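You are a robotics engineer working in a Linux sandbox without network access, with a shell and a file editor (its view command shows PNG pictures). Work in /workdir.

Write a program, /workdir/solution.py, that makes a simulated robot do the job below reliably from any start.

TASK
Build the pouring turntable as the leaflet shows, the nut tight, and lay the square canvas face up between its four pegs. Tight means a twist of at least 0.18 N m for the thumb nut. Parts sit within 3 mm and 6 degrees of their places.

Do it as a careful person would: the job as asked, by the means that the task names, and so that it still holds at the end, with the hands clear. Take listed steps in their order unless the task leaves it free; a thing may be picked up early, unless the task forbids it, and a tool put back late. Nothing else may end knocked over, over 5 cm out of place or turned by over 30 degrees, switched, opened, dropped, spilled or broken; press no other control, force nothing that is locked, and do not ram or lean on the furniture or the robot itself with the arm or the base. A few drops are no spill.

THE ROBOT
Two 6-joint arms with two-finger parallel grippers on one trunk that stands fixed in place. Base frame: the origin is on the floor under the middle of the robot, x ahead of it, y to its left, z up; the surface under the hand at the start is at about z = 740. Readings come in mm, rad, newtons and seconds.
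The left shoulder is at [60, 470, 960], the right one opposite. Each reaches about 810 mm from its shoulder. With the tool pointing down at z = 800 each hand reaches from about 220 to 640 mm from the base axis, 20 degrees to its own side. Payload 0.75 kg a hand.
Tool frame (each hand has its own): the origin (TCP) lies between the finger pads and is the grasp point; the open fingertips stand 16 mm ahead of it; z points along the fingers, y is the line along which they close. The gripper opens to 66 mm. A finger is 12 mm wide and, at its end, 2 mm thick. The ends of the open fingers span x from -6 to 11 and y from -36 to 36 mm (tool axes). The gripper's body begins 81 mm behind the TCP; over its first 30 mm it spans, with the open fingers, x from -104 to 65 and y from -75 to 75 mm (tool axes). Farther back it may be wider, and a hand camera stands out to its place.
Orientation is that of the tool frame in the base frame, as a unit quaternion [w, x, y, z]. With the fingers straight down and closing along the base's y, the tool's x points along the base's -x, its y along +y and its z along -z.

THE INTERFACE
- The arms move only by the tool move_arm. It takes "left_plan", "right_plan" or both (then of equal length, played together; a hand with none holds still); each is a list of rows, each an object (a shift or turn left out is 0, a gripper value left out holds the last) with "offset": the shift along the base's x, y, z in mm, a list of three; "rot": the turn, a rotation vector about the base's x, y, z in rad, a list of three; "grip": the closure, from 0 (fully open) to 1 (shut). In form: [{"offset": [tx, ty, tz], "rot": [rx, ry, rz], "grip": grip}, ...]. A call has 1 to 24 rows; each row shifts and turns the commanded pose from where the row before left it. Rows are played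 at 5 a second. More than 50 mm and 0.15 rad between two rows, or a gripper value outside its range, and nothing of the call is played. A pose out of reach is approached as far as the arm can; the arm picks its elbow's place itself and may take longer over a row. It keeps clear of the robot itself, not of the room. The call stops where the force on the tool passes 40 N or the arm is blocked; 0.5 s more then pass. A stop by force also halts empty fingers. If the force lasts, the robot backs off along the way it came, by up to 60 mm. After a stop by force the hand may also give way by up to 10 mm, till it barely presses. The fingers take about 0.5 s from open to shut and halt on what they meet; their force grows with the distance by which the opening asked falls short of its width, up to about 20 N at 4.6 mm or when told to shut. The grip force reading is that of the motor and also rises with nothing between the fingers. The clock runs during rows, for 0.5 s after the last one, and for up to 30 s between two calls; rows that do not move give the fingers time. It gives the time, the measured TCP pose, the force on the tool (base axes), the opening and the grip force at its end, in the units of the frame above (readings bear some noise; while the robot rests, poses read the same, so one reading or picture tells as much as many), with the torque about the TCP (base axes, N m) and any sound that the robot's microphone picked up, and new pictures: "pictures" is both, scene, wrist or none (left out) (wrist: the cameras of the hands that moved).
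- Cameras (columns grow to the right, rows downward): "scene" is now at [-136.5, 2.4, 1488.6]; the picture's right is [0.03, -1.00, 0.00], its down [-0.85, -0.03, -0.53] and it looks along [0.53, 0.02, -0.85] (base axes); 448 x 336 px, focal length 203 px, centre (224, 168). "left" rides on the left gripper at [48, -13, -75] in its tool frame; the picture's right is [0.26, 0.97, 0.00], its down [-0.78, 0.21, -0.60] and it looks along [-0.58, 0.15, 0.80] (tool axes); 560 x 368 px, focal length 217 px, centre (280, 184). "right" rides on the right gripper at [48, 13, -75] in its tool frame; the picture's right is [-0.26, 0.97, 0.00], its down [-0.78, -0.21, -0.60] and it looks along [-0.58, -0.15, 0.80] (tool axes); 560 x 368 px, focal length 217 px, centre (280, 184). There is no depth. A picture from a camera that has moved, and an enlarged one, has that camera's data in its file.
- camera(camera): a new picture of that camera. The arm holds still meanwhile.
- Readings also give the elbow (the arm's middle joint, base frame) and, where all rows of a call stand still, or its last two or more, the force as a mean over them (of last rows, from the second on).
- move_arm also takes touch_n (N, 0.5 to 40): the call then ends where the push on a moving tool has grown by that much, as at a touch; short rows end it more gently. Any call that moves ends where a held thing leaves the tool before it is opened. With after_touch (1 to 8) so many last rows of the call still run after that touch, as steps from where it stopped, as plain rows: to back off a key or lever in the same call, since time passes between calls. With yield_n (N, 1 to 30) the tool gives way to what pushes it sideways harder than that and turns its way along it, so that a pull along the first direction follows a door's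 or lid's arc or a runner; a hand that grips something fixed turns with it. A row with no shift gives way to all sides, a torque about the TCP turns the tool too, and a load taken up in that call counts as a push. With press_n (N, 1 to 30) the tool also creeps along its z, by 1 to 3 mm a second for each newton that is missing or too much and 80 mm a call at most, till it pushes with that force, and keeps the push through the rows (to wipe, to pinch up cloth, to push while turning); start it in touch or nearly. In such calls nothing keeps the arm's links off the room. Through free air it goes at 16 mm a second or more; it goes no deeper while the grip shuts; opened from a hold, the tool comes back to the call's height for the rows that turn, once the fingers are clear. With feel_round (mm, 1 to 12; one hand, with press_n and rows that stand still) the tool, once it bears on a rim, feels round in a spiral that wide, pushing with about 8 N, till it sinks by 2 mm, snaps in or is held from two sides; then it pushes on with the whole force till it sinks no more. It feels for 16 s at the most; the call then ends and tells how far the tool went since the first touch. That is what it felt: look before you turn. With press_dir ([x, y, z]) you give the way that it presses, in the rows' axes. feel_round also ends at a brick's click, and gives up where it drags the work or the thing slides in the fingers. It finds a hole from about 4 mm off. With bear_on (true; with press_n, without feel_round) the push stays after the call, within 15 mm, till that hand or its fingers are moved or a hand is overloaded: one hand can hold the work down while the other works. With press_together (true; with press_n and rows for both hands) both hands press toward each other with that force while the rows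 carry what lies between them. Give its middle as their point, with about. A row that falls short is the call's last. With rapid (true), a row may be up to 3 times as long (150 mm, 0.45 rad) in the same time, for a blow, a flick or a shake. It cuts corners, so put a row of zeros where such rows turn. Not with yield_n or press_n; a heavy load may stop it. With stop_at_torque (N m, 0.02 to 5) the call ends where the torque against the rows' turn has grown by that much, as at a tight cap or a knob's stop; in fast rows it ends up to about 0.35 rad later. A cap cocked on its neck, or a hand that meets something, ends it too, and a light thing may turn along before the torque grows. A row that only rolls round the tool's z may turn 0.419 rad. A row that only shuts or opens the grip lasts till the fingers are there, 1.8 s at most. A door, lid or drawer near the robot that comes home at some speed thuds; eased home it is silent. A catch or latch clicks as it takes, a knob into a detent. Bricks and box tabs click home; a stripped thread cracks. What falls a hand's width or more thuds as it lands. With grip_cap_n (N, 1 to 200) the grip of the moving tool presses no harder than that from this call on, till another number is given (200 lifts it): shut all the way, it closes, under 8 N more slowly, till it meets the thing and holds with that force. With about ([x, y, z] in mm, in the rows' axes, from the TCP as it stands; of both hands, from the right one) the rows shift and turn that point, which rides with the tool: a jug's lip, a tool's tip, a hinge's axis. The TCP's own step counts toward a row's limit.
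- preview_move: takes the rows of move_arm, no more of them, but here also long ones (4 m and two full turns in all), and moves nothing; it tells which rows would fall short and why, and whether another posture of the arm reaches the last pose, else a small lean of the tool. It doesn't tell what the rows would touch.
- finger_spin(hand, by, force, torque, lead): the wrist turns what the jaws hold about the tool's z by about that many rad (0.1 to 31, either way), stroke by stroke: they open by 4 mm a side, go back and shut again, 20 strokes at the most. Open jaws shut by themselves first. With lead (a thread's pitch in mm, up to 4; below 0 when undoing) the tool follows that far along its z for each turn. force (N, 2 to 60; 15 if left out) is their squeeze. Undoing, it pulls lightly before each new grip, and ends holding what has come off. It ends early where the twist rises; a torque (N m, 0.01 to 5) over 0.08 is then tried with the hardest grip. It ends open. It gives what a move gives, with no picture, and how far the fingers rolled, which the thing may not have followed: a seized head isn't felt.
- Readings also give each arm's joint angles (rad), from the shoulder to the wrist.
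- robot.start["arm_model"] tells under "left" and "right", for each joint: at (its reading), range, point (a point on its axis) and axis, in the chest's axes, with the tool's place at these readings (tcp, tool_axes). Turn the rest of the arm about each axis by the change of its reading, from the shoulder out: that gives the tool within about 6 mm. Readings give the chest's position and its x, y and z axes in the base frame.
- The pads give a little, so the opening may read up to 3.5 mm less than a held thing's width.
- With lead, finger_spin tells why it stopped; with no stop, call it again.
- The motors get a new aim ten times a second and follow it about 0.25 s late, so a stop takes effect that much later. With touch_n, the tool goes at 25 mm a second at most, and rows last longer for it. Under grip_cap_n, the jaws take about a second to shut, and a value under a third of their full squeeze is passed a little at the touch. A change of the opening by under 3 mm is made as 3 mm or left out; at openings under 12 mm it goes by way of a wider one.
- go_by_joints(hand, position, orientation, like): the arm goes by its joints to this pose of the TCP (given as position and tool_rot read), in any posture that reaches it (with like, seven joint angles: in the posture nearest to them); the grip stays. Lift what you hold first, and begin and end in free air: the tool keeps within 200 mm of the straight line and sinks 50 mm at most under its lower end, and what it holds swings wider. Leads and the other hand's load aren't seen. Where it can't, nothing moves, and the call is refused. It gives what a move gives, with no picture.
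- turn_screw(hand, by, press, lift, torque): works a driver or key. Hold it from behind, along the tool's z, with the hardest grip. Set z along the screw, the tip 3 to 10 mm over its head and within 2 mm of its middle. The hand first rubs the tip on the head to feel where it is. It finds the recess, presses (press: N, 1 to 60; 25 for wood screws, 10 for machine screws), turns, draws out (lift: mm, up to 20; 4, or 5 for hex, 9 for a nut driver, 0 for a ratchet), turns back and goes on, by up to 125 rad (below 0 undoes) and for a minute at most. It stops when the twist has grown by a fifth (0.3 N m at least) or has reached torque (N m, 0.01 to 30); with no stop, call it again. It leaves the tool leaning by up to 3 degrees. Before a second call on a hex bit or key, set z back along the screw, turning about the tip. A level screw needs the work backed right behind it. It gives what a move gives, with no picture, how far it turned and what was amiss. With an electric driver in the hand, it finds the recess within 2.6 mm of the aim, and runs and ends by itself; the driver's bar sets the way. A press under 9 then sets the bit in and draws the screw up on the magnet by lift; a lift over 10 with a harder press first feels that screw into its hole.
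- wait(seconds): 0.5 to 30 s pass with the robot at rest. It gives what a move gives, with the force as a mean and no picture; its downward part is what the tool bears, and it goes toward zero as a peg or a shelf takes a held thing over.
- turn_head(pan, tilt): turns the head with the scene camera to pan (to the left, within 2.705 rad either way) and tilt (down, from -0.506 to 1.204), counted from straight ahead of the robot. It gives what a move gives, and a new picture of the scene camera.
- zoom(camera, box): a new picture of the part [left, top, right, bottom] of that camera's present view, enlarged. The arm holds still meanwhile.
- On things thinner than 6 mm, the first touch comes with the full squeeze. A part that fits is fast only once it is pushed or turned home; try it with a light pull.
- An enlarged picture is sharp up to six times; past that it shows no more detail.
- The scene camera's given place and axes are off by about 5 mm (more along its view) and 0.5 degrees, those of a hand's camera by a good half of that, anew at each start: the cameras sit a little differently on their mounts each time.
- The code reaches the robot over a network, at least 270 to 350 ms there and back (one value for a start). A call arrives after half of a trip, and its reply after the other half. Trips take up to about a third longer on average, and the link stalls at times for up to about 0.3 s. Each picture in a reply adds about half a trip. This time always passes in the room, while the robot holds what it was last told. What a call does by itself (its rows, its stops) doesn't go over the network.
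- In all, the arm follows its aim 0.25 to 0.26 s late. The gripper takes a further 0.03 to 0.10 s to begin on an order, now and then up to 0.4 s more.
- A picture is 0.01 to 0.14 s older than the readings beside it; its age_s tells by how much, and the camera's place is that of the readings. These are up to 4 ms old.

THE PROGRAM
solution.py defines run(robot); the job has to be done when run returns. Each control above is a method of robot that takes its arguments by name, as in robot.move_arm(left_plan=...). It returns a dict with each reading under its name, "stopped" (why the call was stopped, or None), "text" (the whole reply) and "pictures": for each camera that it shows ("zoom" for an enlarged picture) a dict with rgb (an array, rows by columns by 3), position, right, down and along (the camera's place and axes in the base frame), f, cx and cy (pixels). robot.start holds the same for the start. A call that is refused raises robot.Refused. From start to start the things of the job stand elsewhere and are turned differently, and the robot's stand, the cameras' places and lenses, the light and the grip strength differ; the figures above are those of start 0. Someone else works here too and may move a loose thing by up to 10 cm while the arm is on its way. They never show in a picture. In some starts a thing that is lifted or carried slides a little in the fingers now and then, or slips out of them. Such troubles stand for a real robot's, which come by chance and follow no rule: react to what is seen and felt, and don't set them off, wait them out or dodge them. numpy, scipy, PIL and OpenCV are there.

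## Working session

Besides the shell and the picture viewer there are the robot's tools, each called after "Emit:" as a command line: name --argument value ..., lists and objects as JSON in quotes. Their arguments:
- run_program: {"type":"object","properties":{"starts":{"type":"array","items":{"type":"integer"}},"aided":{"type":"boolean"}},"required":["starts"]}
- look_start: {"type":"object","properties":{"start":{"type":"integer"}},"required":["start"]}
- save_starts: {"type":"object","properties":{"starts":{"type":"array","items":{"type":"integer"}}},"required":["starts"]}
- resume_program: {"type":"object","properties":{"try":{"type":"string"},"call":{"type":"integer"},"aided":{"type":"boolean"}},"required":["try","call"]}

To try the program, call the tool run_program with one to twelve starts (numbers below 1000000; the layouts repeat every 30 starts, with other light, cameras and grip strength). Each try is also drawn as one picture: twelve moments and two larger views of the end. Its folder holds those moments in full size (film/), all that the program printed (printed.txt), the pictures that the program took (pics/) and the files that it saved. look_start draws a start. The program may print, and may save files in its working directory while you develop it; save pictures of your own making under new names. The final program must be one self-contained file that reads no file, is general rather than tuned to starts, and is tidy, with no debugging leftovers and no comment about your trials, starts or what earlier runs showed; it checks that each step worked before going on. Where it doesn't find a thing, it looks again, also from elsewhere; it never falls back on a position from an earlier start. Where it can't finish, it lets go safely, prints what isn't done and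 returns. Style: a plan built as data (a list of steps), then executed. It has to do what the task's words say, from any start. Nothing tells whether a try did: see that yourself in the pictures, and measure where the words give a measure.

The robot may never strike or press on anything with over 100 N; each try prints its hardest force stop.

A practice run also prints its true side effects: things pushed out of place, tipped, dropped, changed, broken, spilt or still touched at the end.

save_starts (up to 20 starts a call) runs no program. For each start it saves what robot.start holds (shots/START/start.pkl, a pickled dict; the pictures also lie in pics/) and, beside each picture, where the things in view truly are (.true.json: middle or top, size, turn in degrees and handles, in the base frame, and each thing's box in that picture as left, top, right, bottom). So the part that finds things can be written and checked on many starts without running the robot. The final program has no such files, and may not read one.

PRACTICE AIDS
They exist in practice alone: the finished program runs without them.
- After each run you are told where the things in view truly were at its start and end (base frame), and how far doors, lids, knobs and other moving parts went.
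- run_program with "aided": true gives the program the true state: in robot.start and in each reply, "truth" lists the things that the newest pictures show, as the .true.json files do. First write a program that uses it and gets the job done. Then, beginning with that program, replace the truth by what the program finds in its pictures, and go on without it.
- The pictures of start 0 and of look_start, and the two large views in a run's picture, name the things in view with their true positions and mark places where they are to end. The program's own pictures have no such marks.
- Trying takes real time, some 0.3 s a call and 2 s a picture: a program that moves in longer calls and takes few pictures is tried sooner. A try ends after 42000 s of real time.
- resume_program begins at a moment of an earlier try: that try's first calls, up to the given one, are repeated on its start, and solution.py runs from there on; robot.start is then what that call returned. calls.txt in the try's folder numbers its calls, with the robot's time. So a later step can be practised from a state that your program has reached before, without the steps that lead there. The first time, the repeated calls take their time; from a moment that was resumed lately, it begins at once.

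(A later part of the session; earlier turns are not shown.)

```bash
cd /workdir && cat src/70_bench.py src/60_hand.py
```

```text
# ---------------------------------------------------------------- the bench

# The things in the order in which they are sought, each with what it is laid out on, and how high.
STOCK = [("canvas", None, 40), ("foot", None, 0), ("leaflet", None, 0), ("blue arm", None, 0), ("pink arm", None, 0),
         ("peg block", None, 0), ("washer board", None, 0), ("hub", None, 0), ("bearing", None, 0),
         *[("peg", "peg block", 4)] * 4, ("nut", "washer board", 8), ("washer", "washer board", 16)]
SMALL_PARTS = ("hub", "bearing", "peg", "nut", "washer")
LANDINGS = ("washer board", "peg block", "foot", "pink arm", "blue arm", "canvas")      # what those may fall on

# Where the left hand looks from, mirrored for the right: x, y, yaw, lean.
LOOKOUTS = [(330, 300, -1.1, 0.0), (300, 200, 0.0, 0.55), (340, 200, 0.9, -0.2), (300, 20, 0.0, 0.55),
            (300, 380, 0.0, 0.55), (450, 300, 1.57, 0.3), (450, 150, 1.57, 0.3), (450, 150, -1.57, 0.3)]


def tool_pose(point, yaw=0.0, lean=0.0):
    """The tool with its pads at a point, turned by yaw and leaning about its closing axis."""
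    return pose(t=point) @ turn_z(yaw) @ turn_y(math.pi + lean) @ pose(t=-PAD)


def footprint(thing, T):
    return apply(T, shape_points(thing.shape))


class Room:
    """The things as obstacles, where they are now."""

    def __init__(self, world, skip=(), also=()):
        self.things = [(thing, thing.pose, inverse(thing.pose)) for thing in world.things
                       if thing.known and not thing.makes_way and thing not in skip or thing in also]

    def distances(self, points, within=60.0):
        """From each point to the nearest thing, up to within."""
        least = np.full(len(points), within)
        for thing, T, back in self.things:
            near = ((points - T[:3, 3]) ** 2).sum(1) < (math.hypot(thing.shape.radius, thing.shape.height) + within) ** 2
            if near.any():
                local = apply(back, points[near])
                least[near] = np.min([least[near]] + [solid.distance(local) for solid in thing.shape.solids], 0)
        return least

    def clearance(self, hand, q, cloud):
        """The room that a hand has to spare at these joint angles."""
        points, margins = cloud
        true = apply(hand.true_pose(q), points)
        spare = np.minimum(self.distances(true, 40.0), true[:, 2] - TABLE) - margins
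        as_read = apply(hand.kinematics.tool(q), points) - (0, 0, TABLE)
        return min(spare.min(), SHAPES["deck"].solids[0].distance(as_read).min())


class Bench:
    """Keeps track of all that stands on the table, and moves the hands among it."""

    def __init__(self, robot):
        self.robot, self.world = robot, World()
        self.left, self.right = self.hands = [Hand(self.world, robot, side) for side in SIDES]
        head = Frame(self.world, None, np.eye(4), np.zeros(6))
        self.scene = Camera(self.world, robot, "scene", head, np.eye(4), [4, 4, 7, 0.009, 0.009, 0.009])
        self.stock = {Thing(self.world, name, SHAPES[name]): laid_out for name, *laid_out in STOCK}
        self.deck, self.stand, self.rib, self.stud = (Thing(self.world, name, SHAPES[name])
                                                      for name in ("deck", "stand", "rib", "stud"))
        self.world.put(self.deck, None, shift(z=TABLE), np.zeros(6))
        self.calibrated = False

    def __getitem__(self, name):
        return self.all(name)[0]

    def all(self, name):
        return [thing for thing in self.stock if thing.name == name]

    def free_hands(self):
        return [hand for hand in self.hands if hand.gripper.makes_way]

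    def other(self, hand):
        return self.left if hand is self.right else self.right

    def occupant(self, name, seat):
        return next((thing for thing in self.all(name)
                     if thing.parent is seat.base and apart(thing.local, seat.place) < 10), None)

    def in_block(self, peg):
        return abs(peg.pose[2, 3] - TABLE - 4) < 2.5 and tilt(peg.pose) < 0.1

    def forget(self, thing):
        thing.parent, thing.known = None, False

    def missing(self):
        return [thing for thing in self.stock if not thing.known and thing.name != "leaflet"]

    # ------------------------------------------------------------ seeing

    def look(self, hand, *wanted, close_up=False):
        """Takes a picture with a hand's camera; tells how the things fit it."""
        part = None
        if close_up:
            points = np.vstack([footprint(thing, thing.pose) for thing in wanted])
            part = hand.camera.frame_points(points, 30)
        self.view = hand.camera.shoot(part)
        self.world.fit(self.view, hand.gripper)
        return self.study(self.view, wanted)

    def study(self, view, wanted=()):
        """Fits the known things to a picture, the wanted ones last and with more care."""
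        eye = view.camera.pose[:3, 3]
        size = {thing: view.focal * min(thing.shape.radius, 50) / np.linalg.norm(thing.pose[:3, 3] - eye)
                for thing in self.stock if thing.known and thing.name != "leaflet"}
        for thing in size:
            if thing.parent is None:
                self.world.loosen(thing, [0.1, 0.1, 0, 0, 0, 0.001 * bool(thing.shape.period)])
        self.world.align(view, [thing for thing in size if size[thing] > 5])
        others = sorted((thing for thing in size if size[thing] > 9 and thing not in wanted), key=size.get, reverse=True)
        matches = {thing: self.world.fit(view, thing) for thing in others}
        if self["hub"].parent is self["foot"] and view.camera is not self.scene:
            self.world.put(self.stud, self["hub"], np.eye(4), np.zeros(6))
            self.world.loosen(self["hub"], [0.1, 0.1, 0, 0.002, 0.002, 0])
            matches[self.stud] = self.world.fit(view, self.stud)
            self.forget(self.stud)
        return matches | {thing: self.fit_with_care(view, thing) for thing in wanted}

    def fit_with_care(self, view, thing):
        """Fits a thing, and takes it to have moved a little if it then fits clearly better."""
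        plain = self.world.fit(view, thing, commit=False)
        if plain.seen > 0.2 and (plain.score < 0.62 or not plain):
            before = self.world.covariance.copy()
            if any(thing is hand.held for hand in self.hands):
                self.world.loosen(thing, [3, 0.3, 3, 0.02, 0.15, 0.03], inverse(thing.local) @ pose(t=PAD))
            elif thing.parent is None:
                self.world.loosen(thing, [5, 5, 0.5, 0.003, 0.003, 0.1 * bool(thing.shape.period)])
            elif thing.name in ("blue arm", "pink arm", "peg", "canvas"):
                self.let_spin(0.15)
            loose = self.world.fit(view, thing, commit=False)
            if not loose or loose.score < max(0.5, plain.score + 0.08 * bool(plain)):
                self.world.covariance = before
        return self.world.fit(view, thing)

    def let_spin(self, angle):
        """Allows for the turntable having turned by about this much."""
        if self["blue arm"].parent is self["hub"]:
            self.world.loosen(self["blue arm"], [0, 0, 0, 0, 0, angle])

    def place_at(self, thing, T, level):
        """Takes a thing to be near a pose; level is whether it stands flat there."""
        spread = [0.4, 0.003, 0.003, 0.08 * bool(thing.shape.period)] if level else [1.5, 0.1, 0.1, 0.2]
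        middle = pose(t=apply(T, (0, 0, thing.shape.height / 2)))
        self.world.put(thing, None, T, [25, 25, *spread], inverse(T) @ middle)

    def landings(self, thing):
        """What a thing may be on, likeliest first, each with the height at which it is then."""
        name, level = self.stock[thing]
        places = [(self[name] if name else None, TABLE + level), (None, TABLE)]
        if thing.name in SMALL_PARTS:
            places += [(self[name], apply(self[name].pose, (0, 0, SHAPES[name].face[2] - 5 * (name == "foot")))[2])
                       for name in LANDINGS]
        return [(support, z) for support, z in dict.fromkeys(places) if support is None or support.known]

    def guesses(self, view, thing, support, z):
        """Poses in which a picture may show a thing at this height, each with whether it stands flat."""
        shape, thing.known = thing.shape, False
        guesses = [(T, support is not self["foot"]) for T in self.world.candidates(view, thing, z)]
        if shape.rests and not abs(z - TABLE - 4) < 1:
            sunk = shape.face[2] - shape.radius
            guesses += [(shift(z=sunk) @ T @ turn_z(yaw) @ lying(shape, angle), False)
                        for T in self.world.candidates(view, thing, z - sunk)[:2]
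                        for angle in shape.rests for yaw in np.arange(0, 6.2, math.pi / 6)]
        middle = lambda T: apply(inverse(support.pose) @ T, (0, 0, shape.height / 2))[:2]
        return [(T, level) for T, level in guesses if support is None or support.shape.covers(*middle(T), 5)]

    def discover(self, views, thing):
        """Seeks a thing all over these pictures, and takes the pose that fits best."""
        wide = 6.5 if thing.name == "hub" else 3        # its colour merges with its shadow
        searches = {True: [wide, wide, 0, 0, 0, 0.04 * bool(thing.shape.period)], False: [2.5, 2.5, 2.5, 0.1, 0.1, 0]}
        half = min(thing.shape.face[:2]) / 2
        core = lattice((-half, half, 3), (-half, half, 3), [thing.shape.height / 2 if thing.shape.rests else 4] * 2 + [1])
        most, best = 0.4, None
        for support, z in self.landings(thing):
            room = Room(self.world, [support, self.rib, self.stand] + [o for o in self.stock if o.root is thing])
            is_free = lambda T, overlap: thing.name == "leaflet" or (
                room.distances(footprint(thing, T)).min() > -overlap and room.distances(apply(T, core)).min() > -2.5)
            for view in views if most <= 0.55 else ():
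                for T, level in self.guesses(view, thing, support, z):
                    if not is_free(T, 10):
                        continue
                    self.place_at(thing, T, level)
                    match = self.world.fit(view, thing, searches[level], commit=False)
                    merit = match.score - 0.1 if thing.name == "leaflet" else match.score * math.sqrt(match.seen)
                    merit -= 0.12 * (not level)
                    HYPO.append((thing.name, merit, bool(match), level, z, match.pose))
                    if match and merit > most and is_free(match.pose, 5):
                        most, best = merit, (view, T, level)
        thing.known = False
        if best:
            seen_in, T, level = best
            dlog('  merit', round(most, 2), 'tilt', round(math.degrees(tilt(T))))
            self.place_at(thing, T, level)
            self.world.fit(seen_in, thing, searches[level])
            for view in views:
                if view is not seen_in:
                    self.world.fit(view, thing)
            self.add_support(thing)

    def find_spin(self, views):
        """Finds how far the turntable has turned."""
        arm, search, tries = self["blue arm"], [2, 2, 0, 0, 0, 0.05], []
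        before = arm.local
        self.let_spin(0.1)
        for view, angle in itertools.product(views, np.arange(-1.55, 1.6, 0.1)):
            arm.local = before @ turn_z(angle)
            match = self.world.fit(view, arm, search, commit=False)
            tries.append((bool(match) * match.score * math.sqrt(match.seen), view, arm.local))
        merit, view, local = max(tries, key=lambda one: one[0])
        arm.local = local if merit > 0.4 else before
        self.world.fit(view, arm, search)

    def add_support(self, thing):
        """Notes the stand under the canvas and the rib under the washer, which are hard to see."""
        x, y, z = thing.pose[:3, 3]
        if thing.name == "canvas" and z > TABLE + 30 and not self.stand.known:
            yaw = math.pi / 2 + wrap(heading(thing.pose), math.pi / 2)
            self.world.put(self.stand, None, shift(x, y, TABLE) @ turn_z(yaw), np.zeros(6))
        if thing.name == "washer" and abs(z - TABLE - 16) < 3 and not self.rib.known:
            self.world.put(self.rib, None, shift(x, y, z - 8) @ turn_z(heading(self["washer board"].pose)), np.zeros(6))

    def survey(self):
        """Looks over the whole table, with the hands' cameras too while something is missing."""
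        for hand in self.hands:
            self.park(hand)
        self.scene.note(camera_pose(self.robot.turn_head(pan=0, tilt=1.0)["pictures"]["scene"]))
        parts = [self.scene.frame_points([(x, y + aside, TABLE) for x in (210, 720) for aside in (-170, 170)], 0)
                 for y in (300, 0, -300)]
        views = [self.scene.shoot(part) for part in parts]
        studies = [self.study(view) for view in views]
        for thing in self.stock:
            matches = [study[thing] for study in studies if thing in study]
            if thing.parent is None and not any(matches) and any(match.seen > 0.7 for match in matches):
                thing.known = False
        for thing in self.stock:
            if not thing.known:
                self.discover(views, thing)
        if self["blue arm"].parent is self["hub"] and not any(study.get(self["blue arm"]) for study in studies):
            self.find_spin(views)
        for hand in () if self.calibrated else self.hands:
            for lookout, gap in zip(LOOKOUTS, (66, 35, 15)):
                self.look_out(hand, *lookout, gap)
            self.park(hand)
        self.calibrated = True
        for hand in self.hands:
            for lookout in LOOKOUTS[1:]:
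                if self.missing():
                    self.look_out(hand, *lookout, hand.OPEN)
            self.park(hand)

    def look_out(self, hand, x, y, yaw, lean, gap):
        T = tool_pose((x, y * hand.sign, 920), yaw * hand.sign, lean)
        if hand.joints_for(T) is not None:
            self.travel(hand, T, gap)
            self.look(hand)
            for thing in self.missing():
                self.discover([self.view], thing)

    # ------------------------------------------------------------ moving

    def travel(self, hand, goal, gap=None):
        """Takes a hand to a pose through free air, no higher and no farther round than is needed."""
        here, start, end = hand.tool.pose, hand.arm.q, hand.joints_for(goal)
        if end is None:
            raise Trouble(f"the {hand.side} hand does not reach there")
        room = Room(self.world, [hand.held], [self.other(hand).gripper])
        cloud = hand.cloud(max(hand.arm.gap, gap or 0), hand.held)
        enough = min(12, *(room.clearance(hand, q, cloud) - 1 for q in (start, end)))
        best, most = None, min(enough, 0) - 2
        for (out, back), rise in itertools.product(((0, 0), (0, 90), (90, 0)), (0, 25, 50, 80, 120, 170)):
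            ends = here @ shift(z=-out), goal @ shift(z=-back)
            top = max(T[2, 3] for T in ends) + rise
            up, over = (shift(z=top - T[2, 3]) @ T for T in ends)
            stops = [q for q in map(hand.joints_toward, [ends[0]] * bool(out) + [up, over] + [ends[1]] * bool(back))
                     if q is not None]
            way = [q for a, b in itertools.pairwise([start, *stops, end])
                   for q in np.linspace(a, b, 2 + int(np.abs(b - a).max() / 0.04))[1:]]
            spare = min(room.clearance(hand, q, cloud) for q in way)
            if spare > most:
                best, most = stops, spare
            if most >= enough:
                break
        if best is None:
            raise Trouble(f"no free way for the {hand.side} hand")
        hand.follow([q for q in best for _ in range(2)] + [end], gap=gap)

    def make_way(self, hand):
        if self.other(hand).gripper.makes_way:
            self.park(self.other(hand))

    def park(self, hand):
        goal = tool_pose((330, 450 * hand.sign, 970))
        if np.linalg.norm(hand.tool.pose[:3, 3] - goal[:3, 3]) > 50:
            self.travel(hand, goal)


# ---------------------------------------------------------------- cameras and hands

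PAD = np.array([1.8, 0.0, 12.0])    # the middle of the pads' gripping part, in the tool's frame


class Camera(Frame):
    """A camera, a little off its given mount."""

    SLACK = [4, 4, 1, 0.01, 0.01, 0.02]     # how far a fit to one of its pictures may be off

    def __init__(self, world, robot, name, parent, local, spread):
        super().__init__(world, parent, local, spread)
        self.robot, self.name, self.gains = robot, name, np.ones(3)
        self.wide = View(robot.start["pictures"][name], self)

    def frame_points(self, points, border):
        """The part of the picture that holds these points."""
        pixels, size = self.wide.project(apply(inverse(self.pose), points)), self.wide.size
        low, high = np.clip(pixels.min(0) - border, 0, size), np.clip(pixels.max(0) + border, 0, size)
        extent = size * min(0.999, max(0.25, *((high - low) / size)))
        corner = np.clip((low + high - extent) / 2, 0, size - extent - 1e-3)
        return np.r_[corner, corner + extent]

    def shoot(self, part=None):
        if part is None:
            reply = self.robot.camera(camera=self.name)
        else:
            reply = self.robot.zoom(camera=self.name, box=part.tolist())
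        picture = next(iter(reply["pictures"].values()))
        self.note(camera_pose(picture))
        view = View(picture, self)
        if self.world.balance(view):
            self.gains = view.gains
        view.gains = self.gains
        return view

    def note(self, given):
        """Takes over the pose that the robot gives with a picture."""
        self.parent.local = given


class HandCamera(Camera):
    SLACK = [0] * 6

    def __init__(self, world, robot, arm, tool):
        given = camera_pose(robot.start["pictures"][arm.side])
        self.arm, self.mount, self.last = arm, inverse(arm.kinematics.tool(arm.q)) @ given, arm.q
        super().__init__(world, robot, arm.side, tool, self.mount, [3, 3, 3, 0.007, 0.007, 0.007])

    def note(self, given):
        self.arm.q = self.arm.kinematics.refine(self.arm.q, given @ inverse(self.mount))
        self.world.fade(self.parent, Hand.PLAY, math.exp(-0.03 - np.linalg.norm(self.arm.q - self.last) / 3))
        self.last = self.arm.q


class Hand:
    """An arm with its gripper and camera, handled by the poses that it truly takes."""

    PLAY = [1, 1, 1, 0.003, 0.003, 0.003]    # what the arm's calibration leaves unexplained
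    OPEN = 66.0

    def __init__(self, world, robot, side):
        self.world, self.side, self.sign = world, side, 1 if side == "left" else -1
        self.arm = Arm(robot, side)
        self.kinematics = self.arm.kinematics
        self.flange = Flange(world, self.arm)
        self.tool = Frame(world, self.flange, np.eye(4), self.PLAY)
        self.camera = HandCamera(world, robot, self.arm, self.tool)
        self.gripper = Thing(world, "gripper", gripper_shape(self.arm.gap), self.tool)
        self.body, self.squeezing = body_points(side), False
        self.held = self.hold = None

    def true_pose(self, q):
        return pose(t=self.flange.local[:3]) @ self.kinematics.tool(q + self.flange.local[3:]) @ self.tool.local

    def joints_for(self, T):
        """The joint readings at which the tool truly has this pose; None if it cannot."""
        q = self.kinematics.solve(pose(t=-self.flange.local[:3]) @ T @ inverse(self.tool.local))
        if q is None:
            return None
        q = q - self.flange.local[3:]
        return q if self.kinematics.margin(q) > 0.02 else None

    def joints_toward(self, T):
        """As joints_for, but drawn in toward the shoulder as far as is needed."""
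        inward = -turn_z(self.bearing_of(T))[:3, 0]
        for pull in range(0, 200, 10):
            q = self.joints_for(pose(t=pull * inward) @ T)
            if q is not None:
                return q
        return None

    def bearing_of(self, T):
        """The direction from the shoulder to a pose, seen from above."""
        x, y = T[:2, 3] - self.kinematics.shoulder[:2]
        return math.atan2(y, x)

    def reach_to(self, T):
        return apart(T, self.kinematics.shoulder)

    def cloud(self, gap, load=None):
        """Points on the hand and its load in the tool's frame, each with the room that it needs."""
        points = np.vstack([finger_points(gap), self.body])
        margins = np.minimum(1.2 + 0.07 * (16 - points[:, 2]), 10)
        if load is not None:
            carried = apply(load.local, shape_points(load.shape))
            points, margins = np.vstack([points, carried]), np.r_[margins, np.full(len(carried), 2.0)]
        return points, margins

    def set_gap(self, gap):
        self.squeezing = gap == 0
        if abs(gap - self.arm.gap) > 1:
            self.arm.play([{"grip": float(np.clip(1 - gap / self.OPEN, 0, 1))}, {}])
            self.gripper.shape = gripper_shape(self.arm.gap)

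    def follow(self, path, speed=35.0, gap=None, **options):
        """Goes through these joint angles, and makes sure that nothing stopped it."""
        if gap is not None:
            self.set_gap(gap)
        stopped = self.arm.drive(path, speed, **options)
        if stopped:
            raise Trouble(f"the {self.side} hand was stopped: {stopped}")

    def go(self, goal, speed=12.0, **options):
        """Goes straight to a pose."""
        step = step_between(self.tool.pose, goal)
        count = math.ceil(max(np.linalg.norm(step[:3]) / 20, np.linalg.norm(step[3:]) / 0.1, 1))
        path = [self.joints_toward(stepped(self.tool.pose, share * step)) for share in np.arange(1, count + 1) / count]
        if any(q is None for q in path):
            raise Trouble(f"the {self.side} hand does not reach there")
        self.follow(path, speed, **options)

    def rise(self, height):
        self.go(shift(z=height) @ self.tool.pose)

    def withdraw(self):
        """Takes a hand that is down among the things out: up with a load, else back along its fingers."""
        T = self.tool.pose
        if T[2, 3] < TABLE + 150:
            goal = shift(z=45) @ T if self.held else backed_off(T) if T[2, 2] > -0.6 else T @ shift(z=-50)
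            self.nudge(goal[:3, 3] - T[:3, 3])

    def nudge(self, move, turn=(0, 0, 0), speed=8.0):
        """Shifts and turns the tool a little."""
        q = self.arm.q + self.flange.local[3:]
        J = self.kinematics.jacobian(q, self.kinematics.tool(q)[:3, 3])
        weights = np.array([1, 1, 1, 200, 200, 200])
        change = np.linalg.solve((J.T * weights ** 2) @ J + 9 * np.eye(6), (J.T * weights ** 2) @ np.r_[move, turn])
        self.follow([self.arm.q + change], speed)

    def trim(self, move, sink=0.0):
        """Shifts the fingertips sideways by the wrist alone, which sticks least, while the arm sinks."""
        axis, move = self.tool.pose[:3, 2], np.clip(move[:2], -8, 8)
        move = np.r_[move, -(move @ axis[:2]) / axis[2]]
        stopped = self.arm.play([{"offset": (move - (0, 0, sink)).tolist(),
                                  "rot": (np.cross(axis, move) / Kinematics.HAND).tolist()}])
        if stopped:
            raise Trouble(f"the {self.side} hand was stopped: {stopped}")

    def roll(self, angle, lead=0.0):
        """Rolls the last joint alone to this angle, rising by lead for each turn; gives the reason if stopped."""
        axis = self.arm.command(self.arm.q + self.arm.lead)[:3, 2]
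        count = math.ceil(abs(angle - self.arm.q[5]) / 0.14) or 1
        step = (angle - self.arm.q[5]) / count
        row = {"rot": (step * axis).tolist(), "offset": [0, 0, lead * step / (2 * math.pi)]}
        return self.arm.play([row] * count)

    def feel_in(self):
        """Feels round for the hole under the held thing."""
        self.arm.play([{}], press_n=3, press_dir=[0, 0, -1], feel_round=3)
        self.arm.relax()

    def push(self, goal, force):
        """Goes to a pose, pushes there with this force and eases off; gives how far it stayed above the pose."""
        q = self.joints_for(goal)
        if q is None:
            raise Trouble(f"the {self.side} hand cannot push there")
        self.follow([q] + [q + self.arm.lead_for(q, force, PAD)] * 5, speed=4)
        short = self.tool.pose[2, 3] - goal[2, 3]
        dlog('   push', step_between(goal, self.tool.pose)[:3], self.arm.force)
        self.arm.relax()
        return short

    def haul(self, goal):
        """Goes to a pose against a drag, leading by as much as that takes."""
        self.go(goal, speed=8)
        for _ in range(4):
            short = step_between(self.tool.pose, goal)[:3] * (1, 1, 0)
            if np.linalg.norm(short) < 8 or np.linalg.norm(self.arm.force) > 26:
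                return
            way = short / np.linalg.norm(short)
            lead = self.arm.lead_for(self.arm.q, min(8, 0.3 * np.linalg.norm(short)) * way, PAD)
            dlog('   haul', short, self.arm.force)
            self.arm.play(self.arm.rows([self.arm.q + self.arm.lead, self.arm.q + self.arm.lead + lead], 6))

    def hover(self, goal, within=2.5):
        """Corrects the tool's pose with the whole arm, ending on a way down."""
        for _ in range(3):
            error = step_between(self.tool.pose, goal)
            if math.hypot(*error[:2]) < within and -3 < error[2] < 2 and np.linalg.norm(error[3:]) < 0.02:
                return
            self.nudge(error[:3] * 0.9, error[3:])

    def settle(self, goal, within=0.8):
        """Brings the tool down to a goal that is near; gives the shift that is left."""
        for _ in range(8):
            error = step_between(self.tool.pose, goal)[:3]
            if math.hypot(*error[:2]) < within and error[2] > -0.9:
                break
            self.trim(0.85 * error, np.clip(-0.8 * error[2], 0, 4))
        return step_between(self.tool.pose, goal)[:3]
```

```bash
cd /workdir && cat src/80_plans.py src/10_geometry.py src/20_arm.py
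```

```text
# ---------------------------------------------------------------- choosing grasps and places

@dataclass
class Grip:
    """How a kind of thing is held from above."""
    width: float
    tips: float             # how far the fingertips stay above its underside
    along: tuple = (0,)     # how far the pads may be from its middle

    @property
    def opening(self):
        return self.width + 15


GRIPS = {"bearing": Grip(35, 2), "hub": Grip(48, 9), "blue arm": Grip(30, 1.5, (0, -27, 27)),
         "pink arm": Grip(30, 8, (0, -27, 27)), "washer": Grip(24, -3), "nut": Grip(27, 1),
         "peg": Grip(28, 14), "canvas": Grip(17, 0)}
UPRIGHT, LEANS = (0,), (0, 0.15, -0.15, 0.3, -0.3, 0.45, -0.45, 0.6, -0.6)
ALL_ROUND = [turn_z(a) for a in np.arange(24) * math.pi / 12]
QUARTER_TURNS, HALF_TURNS = ALL_ROUND[::6], ALL_ROUND[::12]
BRACE_GAP, CANVAS_LIFT = 54.0, 55.0
BARELY = 10.0       # the strain of a pose that will only just do, and is not planned for


@dataclass
class Seat:
    """Where a thing goes, with heights over that place."""
    base: Thing | None
    place: np.ndarray
    depth: float = 0.0      # where it begins to go in
    home: float = 2.0       # from where it would slide home by itself
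    drop: float = 0.5       # where it is let go
    turns: list = field(default_factory=lambda: ALL_ROUND)
    push: float = 0.0       # the force that a tight fit takes
    give: np.ndarray = field(default_factory=pose)      # how the seat gives way under that push

    @property
    def pose(self):
        return self.place if self.base is None else self.base.pose @ self.place

    def miss(self, thing):
        return apply(inverse(self.pose), thing.pose[:3, 3])

    def twist(self, thing):
        """How far a thing is turned from the nearest of the turns in which it belongs here."""
        return abs(wrap(heading(inverse(self.pose) @ thing.pose), 2 * math.pi / len(self.turns)))


@dataclass
class Move:
    """A way to take a thing to its seat."""
    cost: float
    hand: Hand
    thing: Thing
    hold: np.ndarray        # the tool in the thing's frame


def holds(thing, leans):
    """The tool's poses on a thing, but for turns about its axis, each with what its lean costs."""
    grip = GRIPS[thing.name]
    for along, lean in itertools.product(grip.along, leans):
        height = grip.tips + 4 * math.cos(lean) + 5 * abs(math.sin(lean))
        yield 2 * abs(lean) + 0.15 * abs(along), tool_pose((along, 0, height), 0, lean)


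def lean_of(hold):
    return math.pi - tilt(hold)


def turns_on(thing, source):
    """The turns about a thing's axis with which the fingers can shut on it at the pose source."""
    if tilt(source) > 0.4 and math.sin(tilt(source)) > 0.4:
        return [turn_z(math.atan2(source[2, 1], source[2, 0])) @ turn for turn in HALF_TURNS]
    return HALF_TURNS if thing.shape.period else ALL_ROUND


def strain(hand, room, cloud, T, heights=(1.5, 40), since=None):
    """How hard it is for a hand to work between two heights over this pose; infinite if it cannot.

    since is the posture that it comes from with a load, if that matters.
    """
    low, high = (hand.joints_for(shift(z=z) @ T) for z in heights)
    if low is None or high is None:
        return math.inf
    margin = min(hand.kinematics.margin(low), hand.kinematics.margin(high))
    spare = room.clearance(hand, low, cloud)
    if spare < -2:
        return math.inf
    swing = 0 if since is None else abs(low[3] - since[3])
    return (4 * max(0, 0.45 - margin) + 0.3 * max(0, 4 - spare) + 0.05 * abs(low[5]) + 1.5 * max(0, swing - 2)
            + BARELY * (spare < 0.5 or margin < 0.08))


def easiest(hand, room, cloud, base, turns, hold, *how):
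    """The turn of a hold about a base that strains a hand least, after that strain."""
    return min(((strain(hand, room, cloud, base @ turn @ hold, *how), turn) for turn in turns), key=lambda o: o[0])


def plan_put(hand, thing, hold, seat, since=None):
    """The turn in which a thing that is held thus goes into a seat most easily, after its strain."""
    return easiest(hand, Room(hand.world, [thing]), hand.cloud(GRIPS[thing.name].opening), seat.pose, seat.turns, hold,
                   (seat.drop + 3, seat.depth + 30), since)


def turns_across(hold):
    """The turns with which the fingers shut crosswise to those of a hand that has this hold."""
    return [turn_z(math.atan2(hold[1, 1], hold[0, 1]) + aside) @ turn for turn in HALF_TURNS for aside in (0, 0.2, -0.2)]


def plan_move(bench, thing, source, seat, leans=LEANS, turns=None, limit=BARELY):
    """The easiest way to take a thing from the pose source to a seat; None if there is none."""
    room = Room(bench.world, [] if np.allclose(source, thing.pose) else [thing])
    best = Move(limit, None, None, None)
    for hand in bench.free_hands():
        cloud = hand.cloud(GRIPS[thing.name].opening)
        for cost, hold in holds(thing, leans):
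            if cost < best.cost:
                taking, turn = easiest(hand, room, cloud, source, turns or turns_on(thing, source), hold)
                taking += 30 * max(0, lean_of(source @ turn @ hold) - 0.62)
                if cost + taking < best.cost:
                    cost += taking + plan_put(hand, thing, hold, seat)[0]
                    if cost < best.cost:
                        best = Move(cost, hand, thing, turn @ hold)
    return best if best.hand else None


def plan_meeting(bench, giver, thing, hold, seat, leans):
    """Where a hand holds a tipped part upright for the other one to take: the cost and the part's pose."""
    room, cloud = Room(bench.world, [thing]), giver.cloud(GRIPS[thing.name].opening)
    places = [shift(x, y, z) @ turn for x in (330, 420) for y in (-90, 0, 90) for z in (910, 960, 1010, 1060)
              for turn in ALL_ROUND[::2]]
    costs = [strain(giver, room, cloud, T @ hold, (-25, 25)) + (T[2, 3] - 910) / 100
             + max(0, (T @ hold)[1, 2] * giver.sign) * 5 for T in places]
    true_joints, makes_way = giver.arm.q, giver.gripper.makes_way
    try:
        giver.gripper.makes_way = False
        for n in np.argsort(costs)[:12]:
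            if costs[n] < BARELY:
                giver.arm.q = giver.joints_for(places[n] @ hold)
                if move := plan_move(bench, thing, places[n], seat, leans, turns_across(hold)):
                    return costs[n] + move.cost, places[n]
    finally:
        giver.arm.q, giver.gripper.makes_way = true_joints, makes_way
    return math.inf, None


def plan_righting(bench, thing, seat, leans):
    """The way to lift a part that lies tipped, so that it can be passed to the other hand; None if there is none."""
    room, body, moves = Room(bench.world), thing.shape.solids[0], []
    for hand, slant, side in itertools.product(bench.hands, (0, 0.3, -0.3, 0.6, -0.6), (1, -1)):
        lean = tilt(thing.pose) + slant
        hold = tool_pose((0, 0, (body.low + body.high) / 2 - (lean > 2.4)), 0, side * lean)
        cost, turn = easiest(hand, room, hand.cloud(GRIPS[thing.name].opening), thing.pose,
                             turns_on(thing, thing.pose), hold)
        if 1.4 < lean < 2.9 and cost < BARELY and lean_of(thing.pose @ turn @ hold) < 0.7:
            moves.append(Move(cost + abs(slant) + 2 * abs(lean - 1.8), hand, thing, turn @ hold))
    return next((move for move in sorted(moves, key=lambda move: move.cost)
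                 if plan_meeting(bench, move.hand, thing, move.hold, seat, leans)[1] is not None), None)


def edge_hold(aside, yaw, roll, pitch=0.0, lift=0.0):
    """The tool on the canvas, with a finger on each face, pointing in from one side."""
    return shift(68, aside, 8.5 + lift) @ turn_z(yaw) @ turn_y(-math.pi / 2 - pitch) @ turn_z(roll)


def plan_canvas_move(bench, seat):
    """The way to take the canvas to its seat, and the tool's pose on it before the fingers shut.

    The hand points downward at first, since its body would otherwise meet the table.
    """
    canvas, room = bench["canvas"], Room(bench.world)
    best, best_start = Move(math.inf, None, None, None), None
    for hand, aside, share, roll in itertools.product(bench.hands, (-58, -48, -38, 38, 48, 58), (1, 0.5, 0),
                                                      (-math.pi / 2, math.pi / 2)):
        yaw, cloud = share * math.atan2(aside, 68), hand.cloud(hand.OPEN)
        hold = edge_hold(aside, yaw, roll)
        if plan_put(hand, canvas, hold, seat)[0] >= best.cost:
            continue
        for turn in QUARTER_TURNS:
            lifted = hand.joints_for(shift(z=CANVAS_LIFT) @ canvas.pose @ turn @ hold)
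            if lifted is None:
                continue
            putting = 0.6 * (1 - share) + abs(aside) / 100 + plan_put(hand, canvas, hold, seat, lifted)[0]
            for pitch in (0.05, 0.3, 0.4, 0.5) if putting < best.cost else ():
                start = turn @ edge_hold(aside, yaw, roll, pitch, min(45 * pitch, 20 - 20 * pitch))
                poses = (canvas.pose @ start, backed_off(canvas.pose @ start))
                cost = putting + 2 * pitch + sum(strain(hand, room, cloud, T, (0, 40)) for T in poses)
                if cost < best.cost:
                    best, best_start = Move(cost, hand, canvas, turn @ hold), start
    if best_start is None:
        raise Trouble("the canvas cannot be brought to its place")
    return best, best_start


def plan_brace(bench, hand):
    """How a hand keeps the turntable from turning, clear of the other hand: the cost, the cross arm and the hold on it."""
    room, cloud, plans = Room(bench.world), hand.cloud(BRACE_GAP), [(math.inf, None, None)]
    over_foot = inverse(bench["foot"].pose)
    for name, turn, lean, yaw in itertools.product(("blue arm", "pink arm"), HALF_TURNS, (0.7, 0.8, 0.9, 1.0, 1.15),
                                                   (0, 0.25, -0.25)):
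        hold = turn @ tool_pose((88, 0, 6), yaw, lean)
        T = bench[name].pose @ hold
        spare = min(solid.distance(apply(over_foot @ T, cloud[0])).min() for solid in SHAPES["spinning hand"].solids)
        if spare > 8:
            plans.append((strain(hand, room, cloud, T) + abs(yaw) + 0.05 * max(0, 30 - spare), bench[name], hold))
    return min(plans, key=lambda plan: plan[0])


def plan_tightening(bench):
    """Shares out the work on the nut: the move of the hand that turns it, and the brace of the other."""
    nut, plans = bench["nut"], []
    (_, hold), = holds(nut, UPRIGHT)
    for hand in bench.hands:
        turning, turn = easiest(hand, Room(bench.world), hand.cloud(GRIPS["nut"].opening), nut.pose, ALL_ROUND, hold)
        bracing, *brace = plan_brace(bench, bench.other(hand))
        plans.append((Move(turning + bracing, hand, nut, turn @ hold), brace))
    move, brace = min(plans, key=lambda plan: plan[0].cost)
    if math.isinf(move.cost):
        raise Trouble("the turntable cannot be held still")
    return move, brace


def plan_view(bench, hands, things, distance):
    """The hand, and its pose, whose camera sees these things best from that far."""
    middle = np.mean([apply(thing.pose, (0, 0, thing.shape.height)) for thing in things], 0)
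    room, plans = Room(bench.world), []
    for hand, turn, lean in itertools.product(hands, ALL_ROUND[::2], (0, 0.3, -0.3, 0.6, -0.6)):
        T = turn @ turn_y(math.pi + lean) @ hand.camera.local
        T = pose(T[:3, :3], middle - distance * T[:3, :3] @ (0, -0.4, 0.92)) @ inverse(hand.camera.local)
        cost = strain(hand, room, hand.cloud(hand.OPEN), T, (-12, 12))
        if cost < BARELY:
            true_joints, hand.arm.q = hand.arm.q, hand.joints_for(T)
            seen = np.mean([bench.world.outline(hand.camera.wide, thing)[2] for thing in things])
            hand.arm.q = true_joints
            plans.append((cost + 0.5 * abs(lean) - 3 * seen, hand, T))
    if not plans:
        raise Trouble(f"the {things[0].name} cannot be looked at")
    return min(plans, key=lambda plan: plan[0])[1:]


def free_seats(bench, thing, near):
    """Places on the bare table for a thing, the roomiest and nearest first."""
    room, turn = Room(bench.world, [thing]), turn_z(math.pi / 2 * bool(thing.shape.period))
    places = [shift(x, y, TABLE) @ turn for x in range(260, 540, 30) for y in range(-420, 421, 30)]
    spares = [min(room.distances(footprint(thing, T)).min(), apart(T, bench["foot"].pose) - 110) for T in places]
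    ranked = sorted((apart(T, near) - 5 * min(spare, 45), n) for n, (T, spare) in enumerate(zip(places, spares))
                    if spare > 15)
    return [Seat(None, places[n], turns=HALF_TURNS if thing.shape.period else ALL_ROUND) for _, n in ranked]


def awkwardness(bench, place):
    """How hard it would be to build on a foot that stands at this place."""
    left, right = (hand.reach_to(place) for hand in bench.hands)
    return 6 * max(0, right - 560) + 3 * max(0, left - 620) + 20 * max(0, min(left, right) - 565)


def plan_shove(bench):
    """How to slide the foot by its hub to a better place: the hand, its hold and the way; None to leave it."""
    foot, hub = bench["foot"], bench["hub"]
    room = Room(bench.world, [thing for thing in bench.stock if thing.root is foot])
    start, options = foot.pose[:3, 3], []
    pegs = [peg.pose for peg in bench.all("peg") if peg.parent is None]
    crowding = lambda place: 3 * max(0, 150 - min([apart(place, peg) for peg in pegs] + [150]))
    as_it_is = awkwardness(bench, start) + crowding(start) + 10 * max(0, 283 - start[0])
    for x, y in itertools.product(range(290, 500, 10), range(-140, 121, 10)):
        way = np.array([x - start[0], y - start[1], 0])
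        cost = 130 + 0.4 * np.linalg.norm(way) + awkwardness(bench, (x, y)) + crowding((x, y))
        if cost < as_it_is:
            spare = room.distances(np.linspace(start, start + way, 12) + (0, 0, 8), 130.0) - 70
            cost += 3 * max(0, 30 - spare[-1]) + 6 * max(0, min(15, spare[0]) - spare.min())
            if spare.min() > min(6, spare[0] - 1) and cost < as_it_is:
                options.append((cost, way))
    for _, way in sorted(options, key=lambda option: option[0]):
        plans = []
        for hand, (cost, hold), side in itertools.product(bench.hands, holds(hub, LEANS), (-1, 1)):
            T = pose(t=hub.pose[:3, 3]) @ turn_z(math.atan2(way[1], way[0]) + side * math.pi / 2) @ hold
            cloud = hand.cloud(GRIPS["hub"].opening)
            cost += sum(strain(hand, room, cloud, pose(t=share * way) @ T) for share in (0, 0.5, 1))
            plans.append((cost, hand, inverse(hub.pose) @ T))
        cost, hand, hold = min(plans, key=lambda plan: plan[0])
        if cost < 6:
            return hand, hold, way
    return None


def plan_drag(bench, arm, seat):
    """How to draw a cross arm away from the robot by a fingertip in its middle hole: hand, hold and way, or None."""
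    room, corner = Room(bench.world, [arm]), np.array([-2.5, 0, 16])
    hole = apply(arm.pose, (0, 0, 14))
    spare = lambda way: min(room.distances(footprint(arm, pose(t=share * way) @ arm.pose)).min() for share in (0.5, 1))
    ways = [np.array([x - hole[0], y, 0]) for x in (262, 272, 282, 295) for y in (0, -25, 25, -50, -75, -100, -130)]
    best, plan = math.inf, None
    for way in (way for way in ways if spare(way) > 2):
        pulling = np.linalg.norm(way) / 20 - 0.3 * min(spare(way), 22)
        if pulling < best and not plan_move(bench, arm, pose(t=way - (6, 0, 0)) @ arm.pose, seat):
            pulling += BARELY
        for hand, lean, yaw in itertools.product(bench.hands, (0.4, 0.5, 0.6, 0.3), (0, 0.3, -0.3, 0.6, -0.6)):
            cost = pulling + abs(yaw) + max(lean - 0.4, 10 * (0.4 - lean))
            if cost < best:
                T = pose(t=hole) @ turn_z(yaw) @ shift(1.2, 0, -2.5) @ turn_y(math.pi + lean) @ pose(t=-corner)
                cost += sum(strain(hand, room, hand.cloud(0), pose(t=share * way) @ T) for share in (0, 0.5, 1))
                if cost < best:
                    best, plan = cost, (hand, inverse(arm.pose) @ T, way)
    return plan


"""Builds the pouring turntable and lays the canvas between its pegs.

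Lengths are in mm, angles in rad. A pose is a 4x4 matrix; a twist is (shift, turn).
One Kalman filter holds the arms' and cameras' calibration together with the poses of
all things; it is fed by fitting edge models of the things to the pictures.
"""
import contextlib
import itertools
import math
from dataclasses import dataclass, field, replace

import cv2
import numpy as np

TABLE = 740.0
SIDES = ("left", "right")


class Trouble(Exception):
    """A step did not work out."""


# ---------------------------------------------------------------- geometry

def rotation(vector):
    return cv2.Rodrigues(np.asarray(vector, float))[0]


def rotation_vector(R):
    w = np.array([R[2, 1] - R[1, 2], R[0, 2] - R[2, 0], R[1, 0] - R[0, 1]]) / 2
    sine, cosine = np.linalg.norm(w), (np.trace(R) - 1) / 2
    if sine < 1e-6:
        return w if cosine > 0 else cv2.Rodrigues(R.copy())[0].ravel()
    return w / sine * math.atan2(sine, cosine)


def pose(R=None, t=(0, 0, 0)):
    T = np.eye(4)
    if R is not None:
        T[:3, :3] = R
    T[:3, 3] = t
    return T


def shift(x=0.0, y=0.0, z=0.0):
    return pose(t=(x, y, z))


def turn_x(a):
    c, s = math.cos(a), math.sin(a)
    return np.array([[1, 0, 0, 0], [0, c, -s, 0], [0, s, c, 0], [0, 0, 0, 1]])


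def turn_y(a):
    c, s = math.cos(a), math.sin(a)
    return np.array([[c, 0, s, 0], [0, 1, 0, 0], [-s, 0, c, 0], [0, 0, 0, 1]])


def turn_z(a):
    c, s = math.cos(a), math.sin(a)
    return np.array([[c, -s, 0, 0], [s, c, 0, 0], [0, 0, 1, 0], [0, 0, 0, 1]])


def inverse(T):
    return pose(T[:3, :3].T, -T[:3, :3].T @ T[:3, 3])


def from_twist(x):
    return pose(rotation(x[3:]), x[:3])


def to_twist(T):
    return np.r_[T[:3, 3], rotation_vector(T[:3, :3])]


def step_between(A, B):
    """The shift and the turn, in base axes, that take pose A to pose B."""
    return np.r_[B[:3, 3] - A[:3, 3], rotation_vector(B[:3, :3] @ A[:3, :3].T)]


def stepped(T, step):
    return pose(rotation(step[3:]) @ T[:3, :3], T[:3, 3] + step[:3])


def adjoint(T):
    """Maps a twist in the frame T to the same motion in the frame that T is given in."""
    R, (x, y, z) = T[:3, :3], T[:3, 3]
    A = np.zeros((6, 6))
    A[:3, :3] = A[3:, 3:] = R
    A[:3, 3:] = np.array([[0, -z, y], [z, 0, -x], [-y, x, 0]]) @ R
    return A


def apply(T, points):
    return np.asarray(points, float) @ T[:3, :3].T + T[:3, 3]


def from_quaternion(q):
    w, x, y, z = np.asarray(q, float) / np.linalg.norm(q)
    return np.array([[1 - 2 * (y * y + z * z), 2 * (x * y - w * z), 2 * (x * z + w * y)],
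                     [2 * (x * y + w * z), 1 - 2 * (x * x + z * z), 2 * (y * z - w * x)],
                     [2 * (x * z - w * y), 2 * (y * z + w * x), 1 - 2 * (x * x + y * y)]])


def heading(T):
    return math.atan2(T[1, 0], T[0, 0])


def tilt(T):
    return math.acos(max(-1.0, min(1.0, T[2, 2])))


def wrap(angle, period=2 * math.pi):
    return (angle + period / 2) % period - period / 2


def backed_off(T, distance=55):
    """A pose of the tool, drawn back on the level against the way that it points."""
    return pose(t=-distance * T[:3, 2] * (1, 1, 0) / math.hypot(*T[:2, 2])) @ T


def apart(a, b):
    """Distance between two points or poses, seen from above."""
    a, b = (p[:2, 3] if np.ndim(p) == 2 else np.asarray(p[:2]) for p in (a, b))
    return float(np.linalg.norm(a - b))


# ---------------------------------------------------------------- arms

class Kinematics:
    """One arm as the robot's own model has it."""

    JOINTS = [0, 1, 3, 4, 5, 6]
    AXES = [2, 1, 1, 2, 1, 2]
    CRANK, UPPER, FOREARM, HAND = 59.55, 300.0, 299.9, 199.8

    def __init__(self, start, side):
        model = start["arm_model"][side]
        self.shoulder = np.array(model["point"][1]) + start["chest position"]
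        self.signs = np.array([-1, 1, 1, -1, 1, -1]) if side == "left" else np.ones(6)
        self.low, self.high = np.array(model["range"])[self.JOINTS].T

    def frames(self, q):
        """The frame of each joint, and last that of the tool."""
        turret = pose(t=self.shoulder) @ turn_z(q[0])
        upper = turret @ turn_y(q[1])
        elbow = upper @ shift(self.CRANK, 0, self.UPPER) @ turn_y(q[2])
        forearm = elbow @ shift(z=self.FOREARM) @ turn_z(q[3])
        wrist = forearm @ turn_y(q[4])
        flange = wrist @ turn_z(q[5])
        return [turret, upper, elbow, forearm, wrist, flange, flange @ shift(z=self.HAND)]

    def tool(self, q):
        return self.frames(q)[-1]

    def jacobian(self, q, origin=(0, 0, 0)):
        frames = np.array(self.frames(q)[:6])
        axes = frames[np.arange(6), :3, self.AXES]
        return np.vstack([np.cross(frames[:, :3, 3] - origin, axes).T, axes.T])

    def solve(self, T):
        """Joint angles for a tool pose, with the elbow up and the wrist not flipped; None if too far."""
        x, y, z = T[:3, 3] - self.HAND * T[:3, 2] - self.shoulder
        upper, crank = math.hypot(self.CRANK, self.UPPER), math.atan2(self.CRANK, self.UPPER)
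        cosine = (x * x + y * y + z * z - upper ** 2 - self.FOREARM ** 2) / (2 * upper * self.FOREARM)
        if abs(cosine) > 1:
            return None
        bend = math.acos(cosine)
        q0, q2 = math.atan2(y, x), bend + crank
        q1 = (math.atan2(math.hypot(x, y), z) - crank
              - math.atan2(self.FOREARM * math.sin(bend), upper + self.FOREARM * cosine))
        M = (turn_z(q0) @ turn_y(q1 + q2)).T @ T
        return np.array([q0, q1, q2, math.atan2(M[1, 2], M[0, 2]), tilt(M), math.atan2(M[2, 1], -M[2, 0])])

    def margin(self, q):
        """How far the joints stay from their ends, and the elbow and the wrist from being straight."""
        return min((q - self.low).min(), (self.high - q).min(), q[2] - 0.4, q[4] - 0.2)

    def refine(self, q, T):
        """The coarse joint readings, sharpened by the tool's pose."""
        weights = np.array([20, 20, 20, 1500, 1500, 1500.0])
        here = self.tool(q)
        J = self.jacobian(q, here[:3, 3]) * weights[:, None]
        return q + np.linalg.solve(J.T @ J + 1000.0 ** 2 * np.eye(6), J.T @ (step_between(here, T) * weights))


class Arm:
    """Drives one arm in its joints, allowing for how far each soft joint trails its command."""

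    GIVE = np.array([6.3, 6.3, 6.3, 15, 15, 15]) * 1e-3                             # rad per N m
    BAND = np.array([[-3, -16, -7, 0, 0, 0], [3, 7, 4.5, 0, 0, 0]]) * 1e-3          # the lead that overcomes friction
    SAG, SAG_AT = 5.4, (0, 0, -126)     # the weight that the motors leave to the joints' springs, and where on the tool

    def __init__(self, robot, side):
        self.robot, self.side = robot, side
        self.kinematics = Kinematics(robot.start, side)
        self.read(robot.start)

    def read(self, reply):
        get = lambda name: reply[f"{self.side}_{name}"]
        joints = np.array(get("joint angles"))[Kinematics.JOINTS] * self.kinematics.signs
        self.q = self.kinematics.refine(joints, pose(from_quaternion(get("tool_rot")), get("position")))
        self.gap = get("finger_gap")
        self.force, self.torque = np.array(get("force")), np.array(get("torque"))
        wrist = self.kinematics.frames(self.q)[4][:3, 3]
        self.lead = -self.GIVE * (self.kinematics.jacobian(self.q, wrist).T @ np.r_[self.force / 1000, self.torque])

    @property
    def twist(self):
        """The torque with which the last joint turns the tool clockwise, with that joint's friction."""
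        return -self.torque @ self.kinematics.tool(self.q)[:3, 2]

    def lead_for(self, q, force, at):
        """The lead with which the arm pushes with this force at a point of the tool."""
        return self.GIVE * (np.asarray(force) / 1000 @ self.kinematics.jacobian(q, apply(self.kinematics.tool(q), at))[:3])

    def command(self, q):
        """The pose to command for these joint angles."""
        return self.kinematics.tool(q + self.lead_for(q, (0, 0, self.SAG), self.SAG_AT))

    def rows(self, path, speed):
        """Rows through the joint angles in path, each of speed mm at most."""
        rows = []
        for a, b in itertools.pairwise(path):
            count, excess = 0, max(np.abs(b - a).max() / 0.1, 1)
            while excess >= 1:
                count = math.ceil(max(count, 1) * excess)
                steps = np.array([step_between(*pair)
                                  for pair in itertools.pairwise(map(self.command, np.linspace(a, b, count + 1)))])
                excess = (np.linalg.norm(steps.reshape(-1, 2, 3), axis=2) / (speed, 0.12)).max() - 0.15
            rows += [{"offset": step[:3].tolist(), "rot": step[3:].tolist()} for step in steps]
        return rows

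    def play(self, rows, **options):
        """Plays rows; gives the reason if they were stopped."""
        for first in range(0, len(rows), 24):
            reply = self.robot.move_arm(**{f"{self.side}_plan": rows[first:first + 24]}, **options)
            self.read(reply)
            if reply["stopped"]:
                return reply["stopped"]
        return None

    def drive(self, path, speed=35.0, **options):
        """Goes through the joint angles in path."""
        before, lead = self.q, np.clip(self.lead, *self.BAND)
        aims = [before + self.lead]
        for q in path:
            lead = np.where(np.abs(q - before) > 0.0015, np.where(q < before, *self.BAND), lead)
            aims.append(q + lead)
            before = q
        return self.play(self.rows(aims, speed), **options)

    def relax(self):
        """Takes the commanded pose back till the arm pushes on nothing."""
        for _ in range(3):
            self.play(self.rows([self.q + 0.65 * self.lead, self.q], 15.0))
            if np.abs(self.lead[:3]).max() < 0.006:
                break
```

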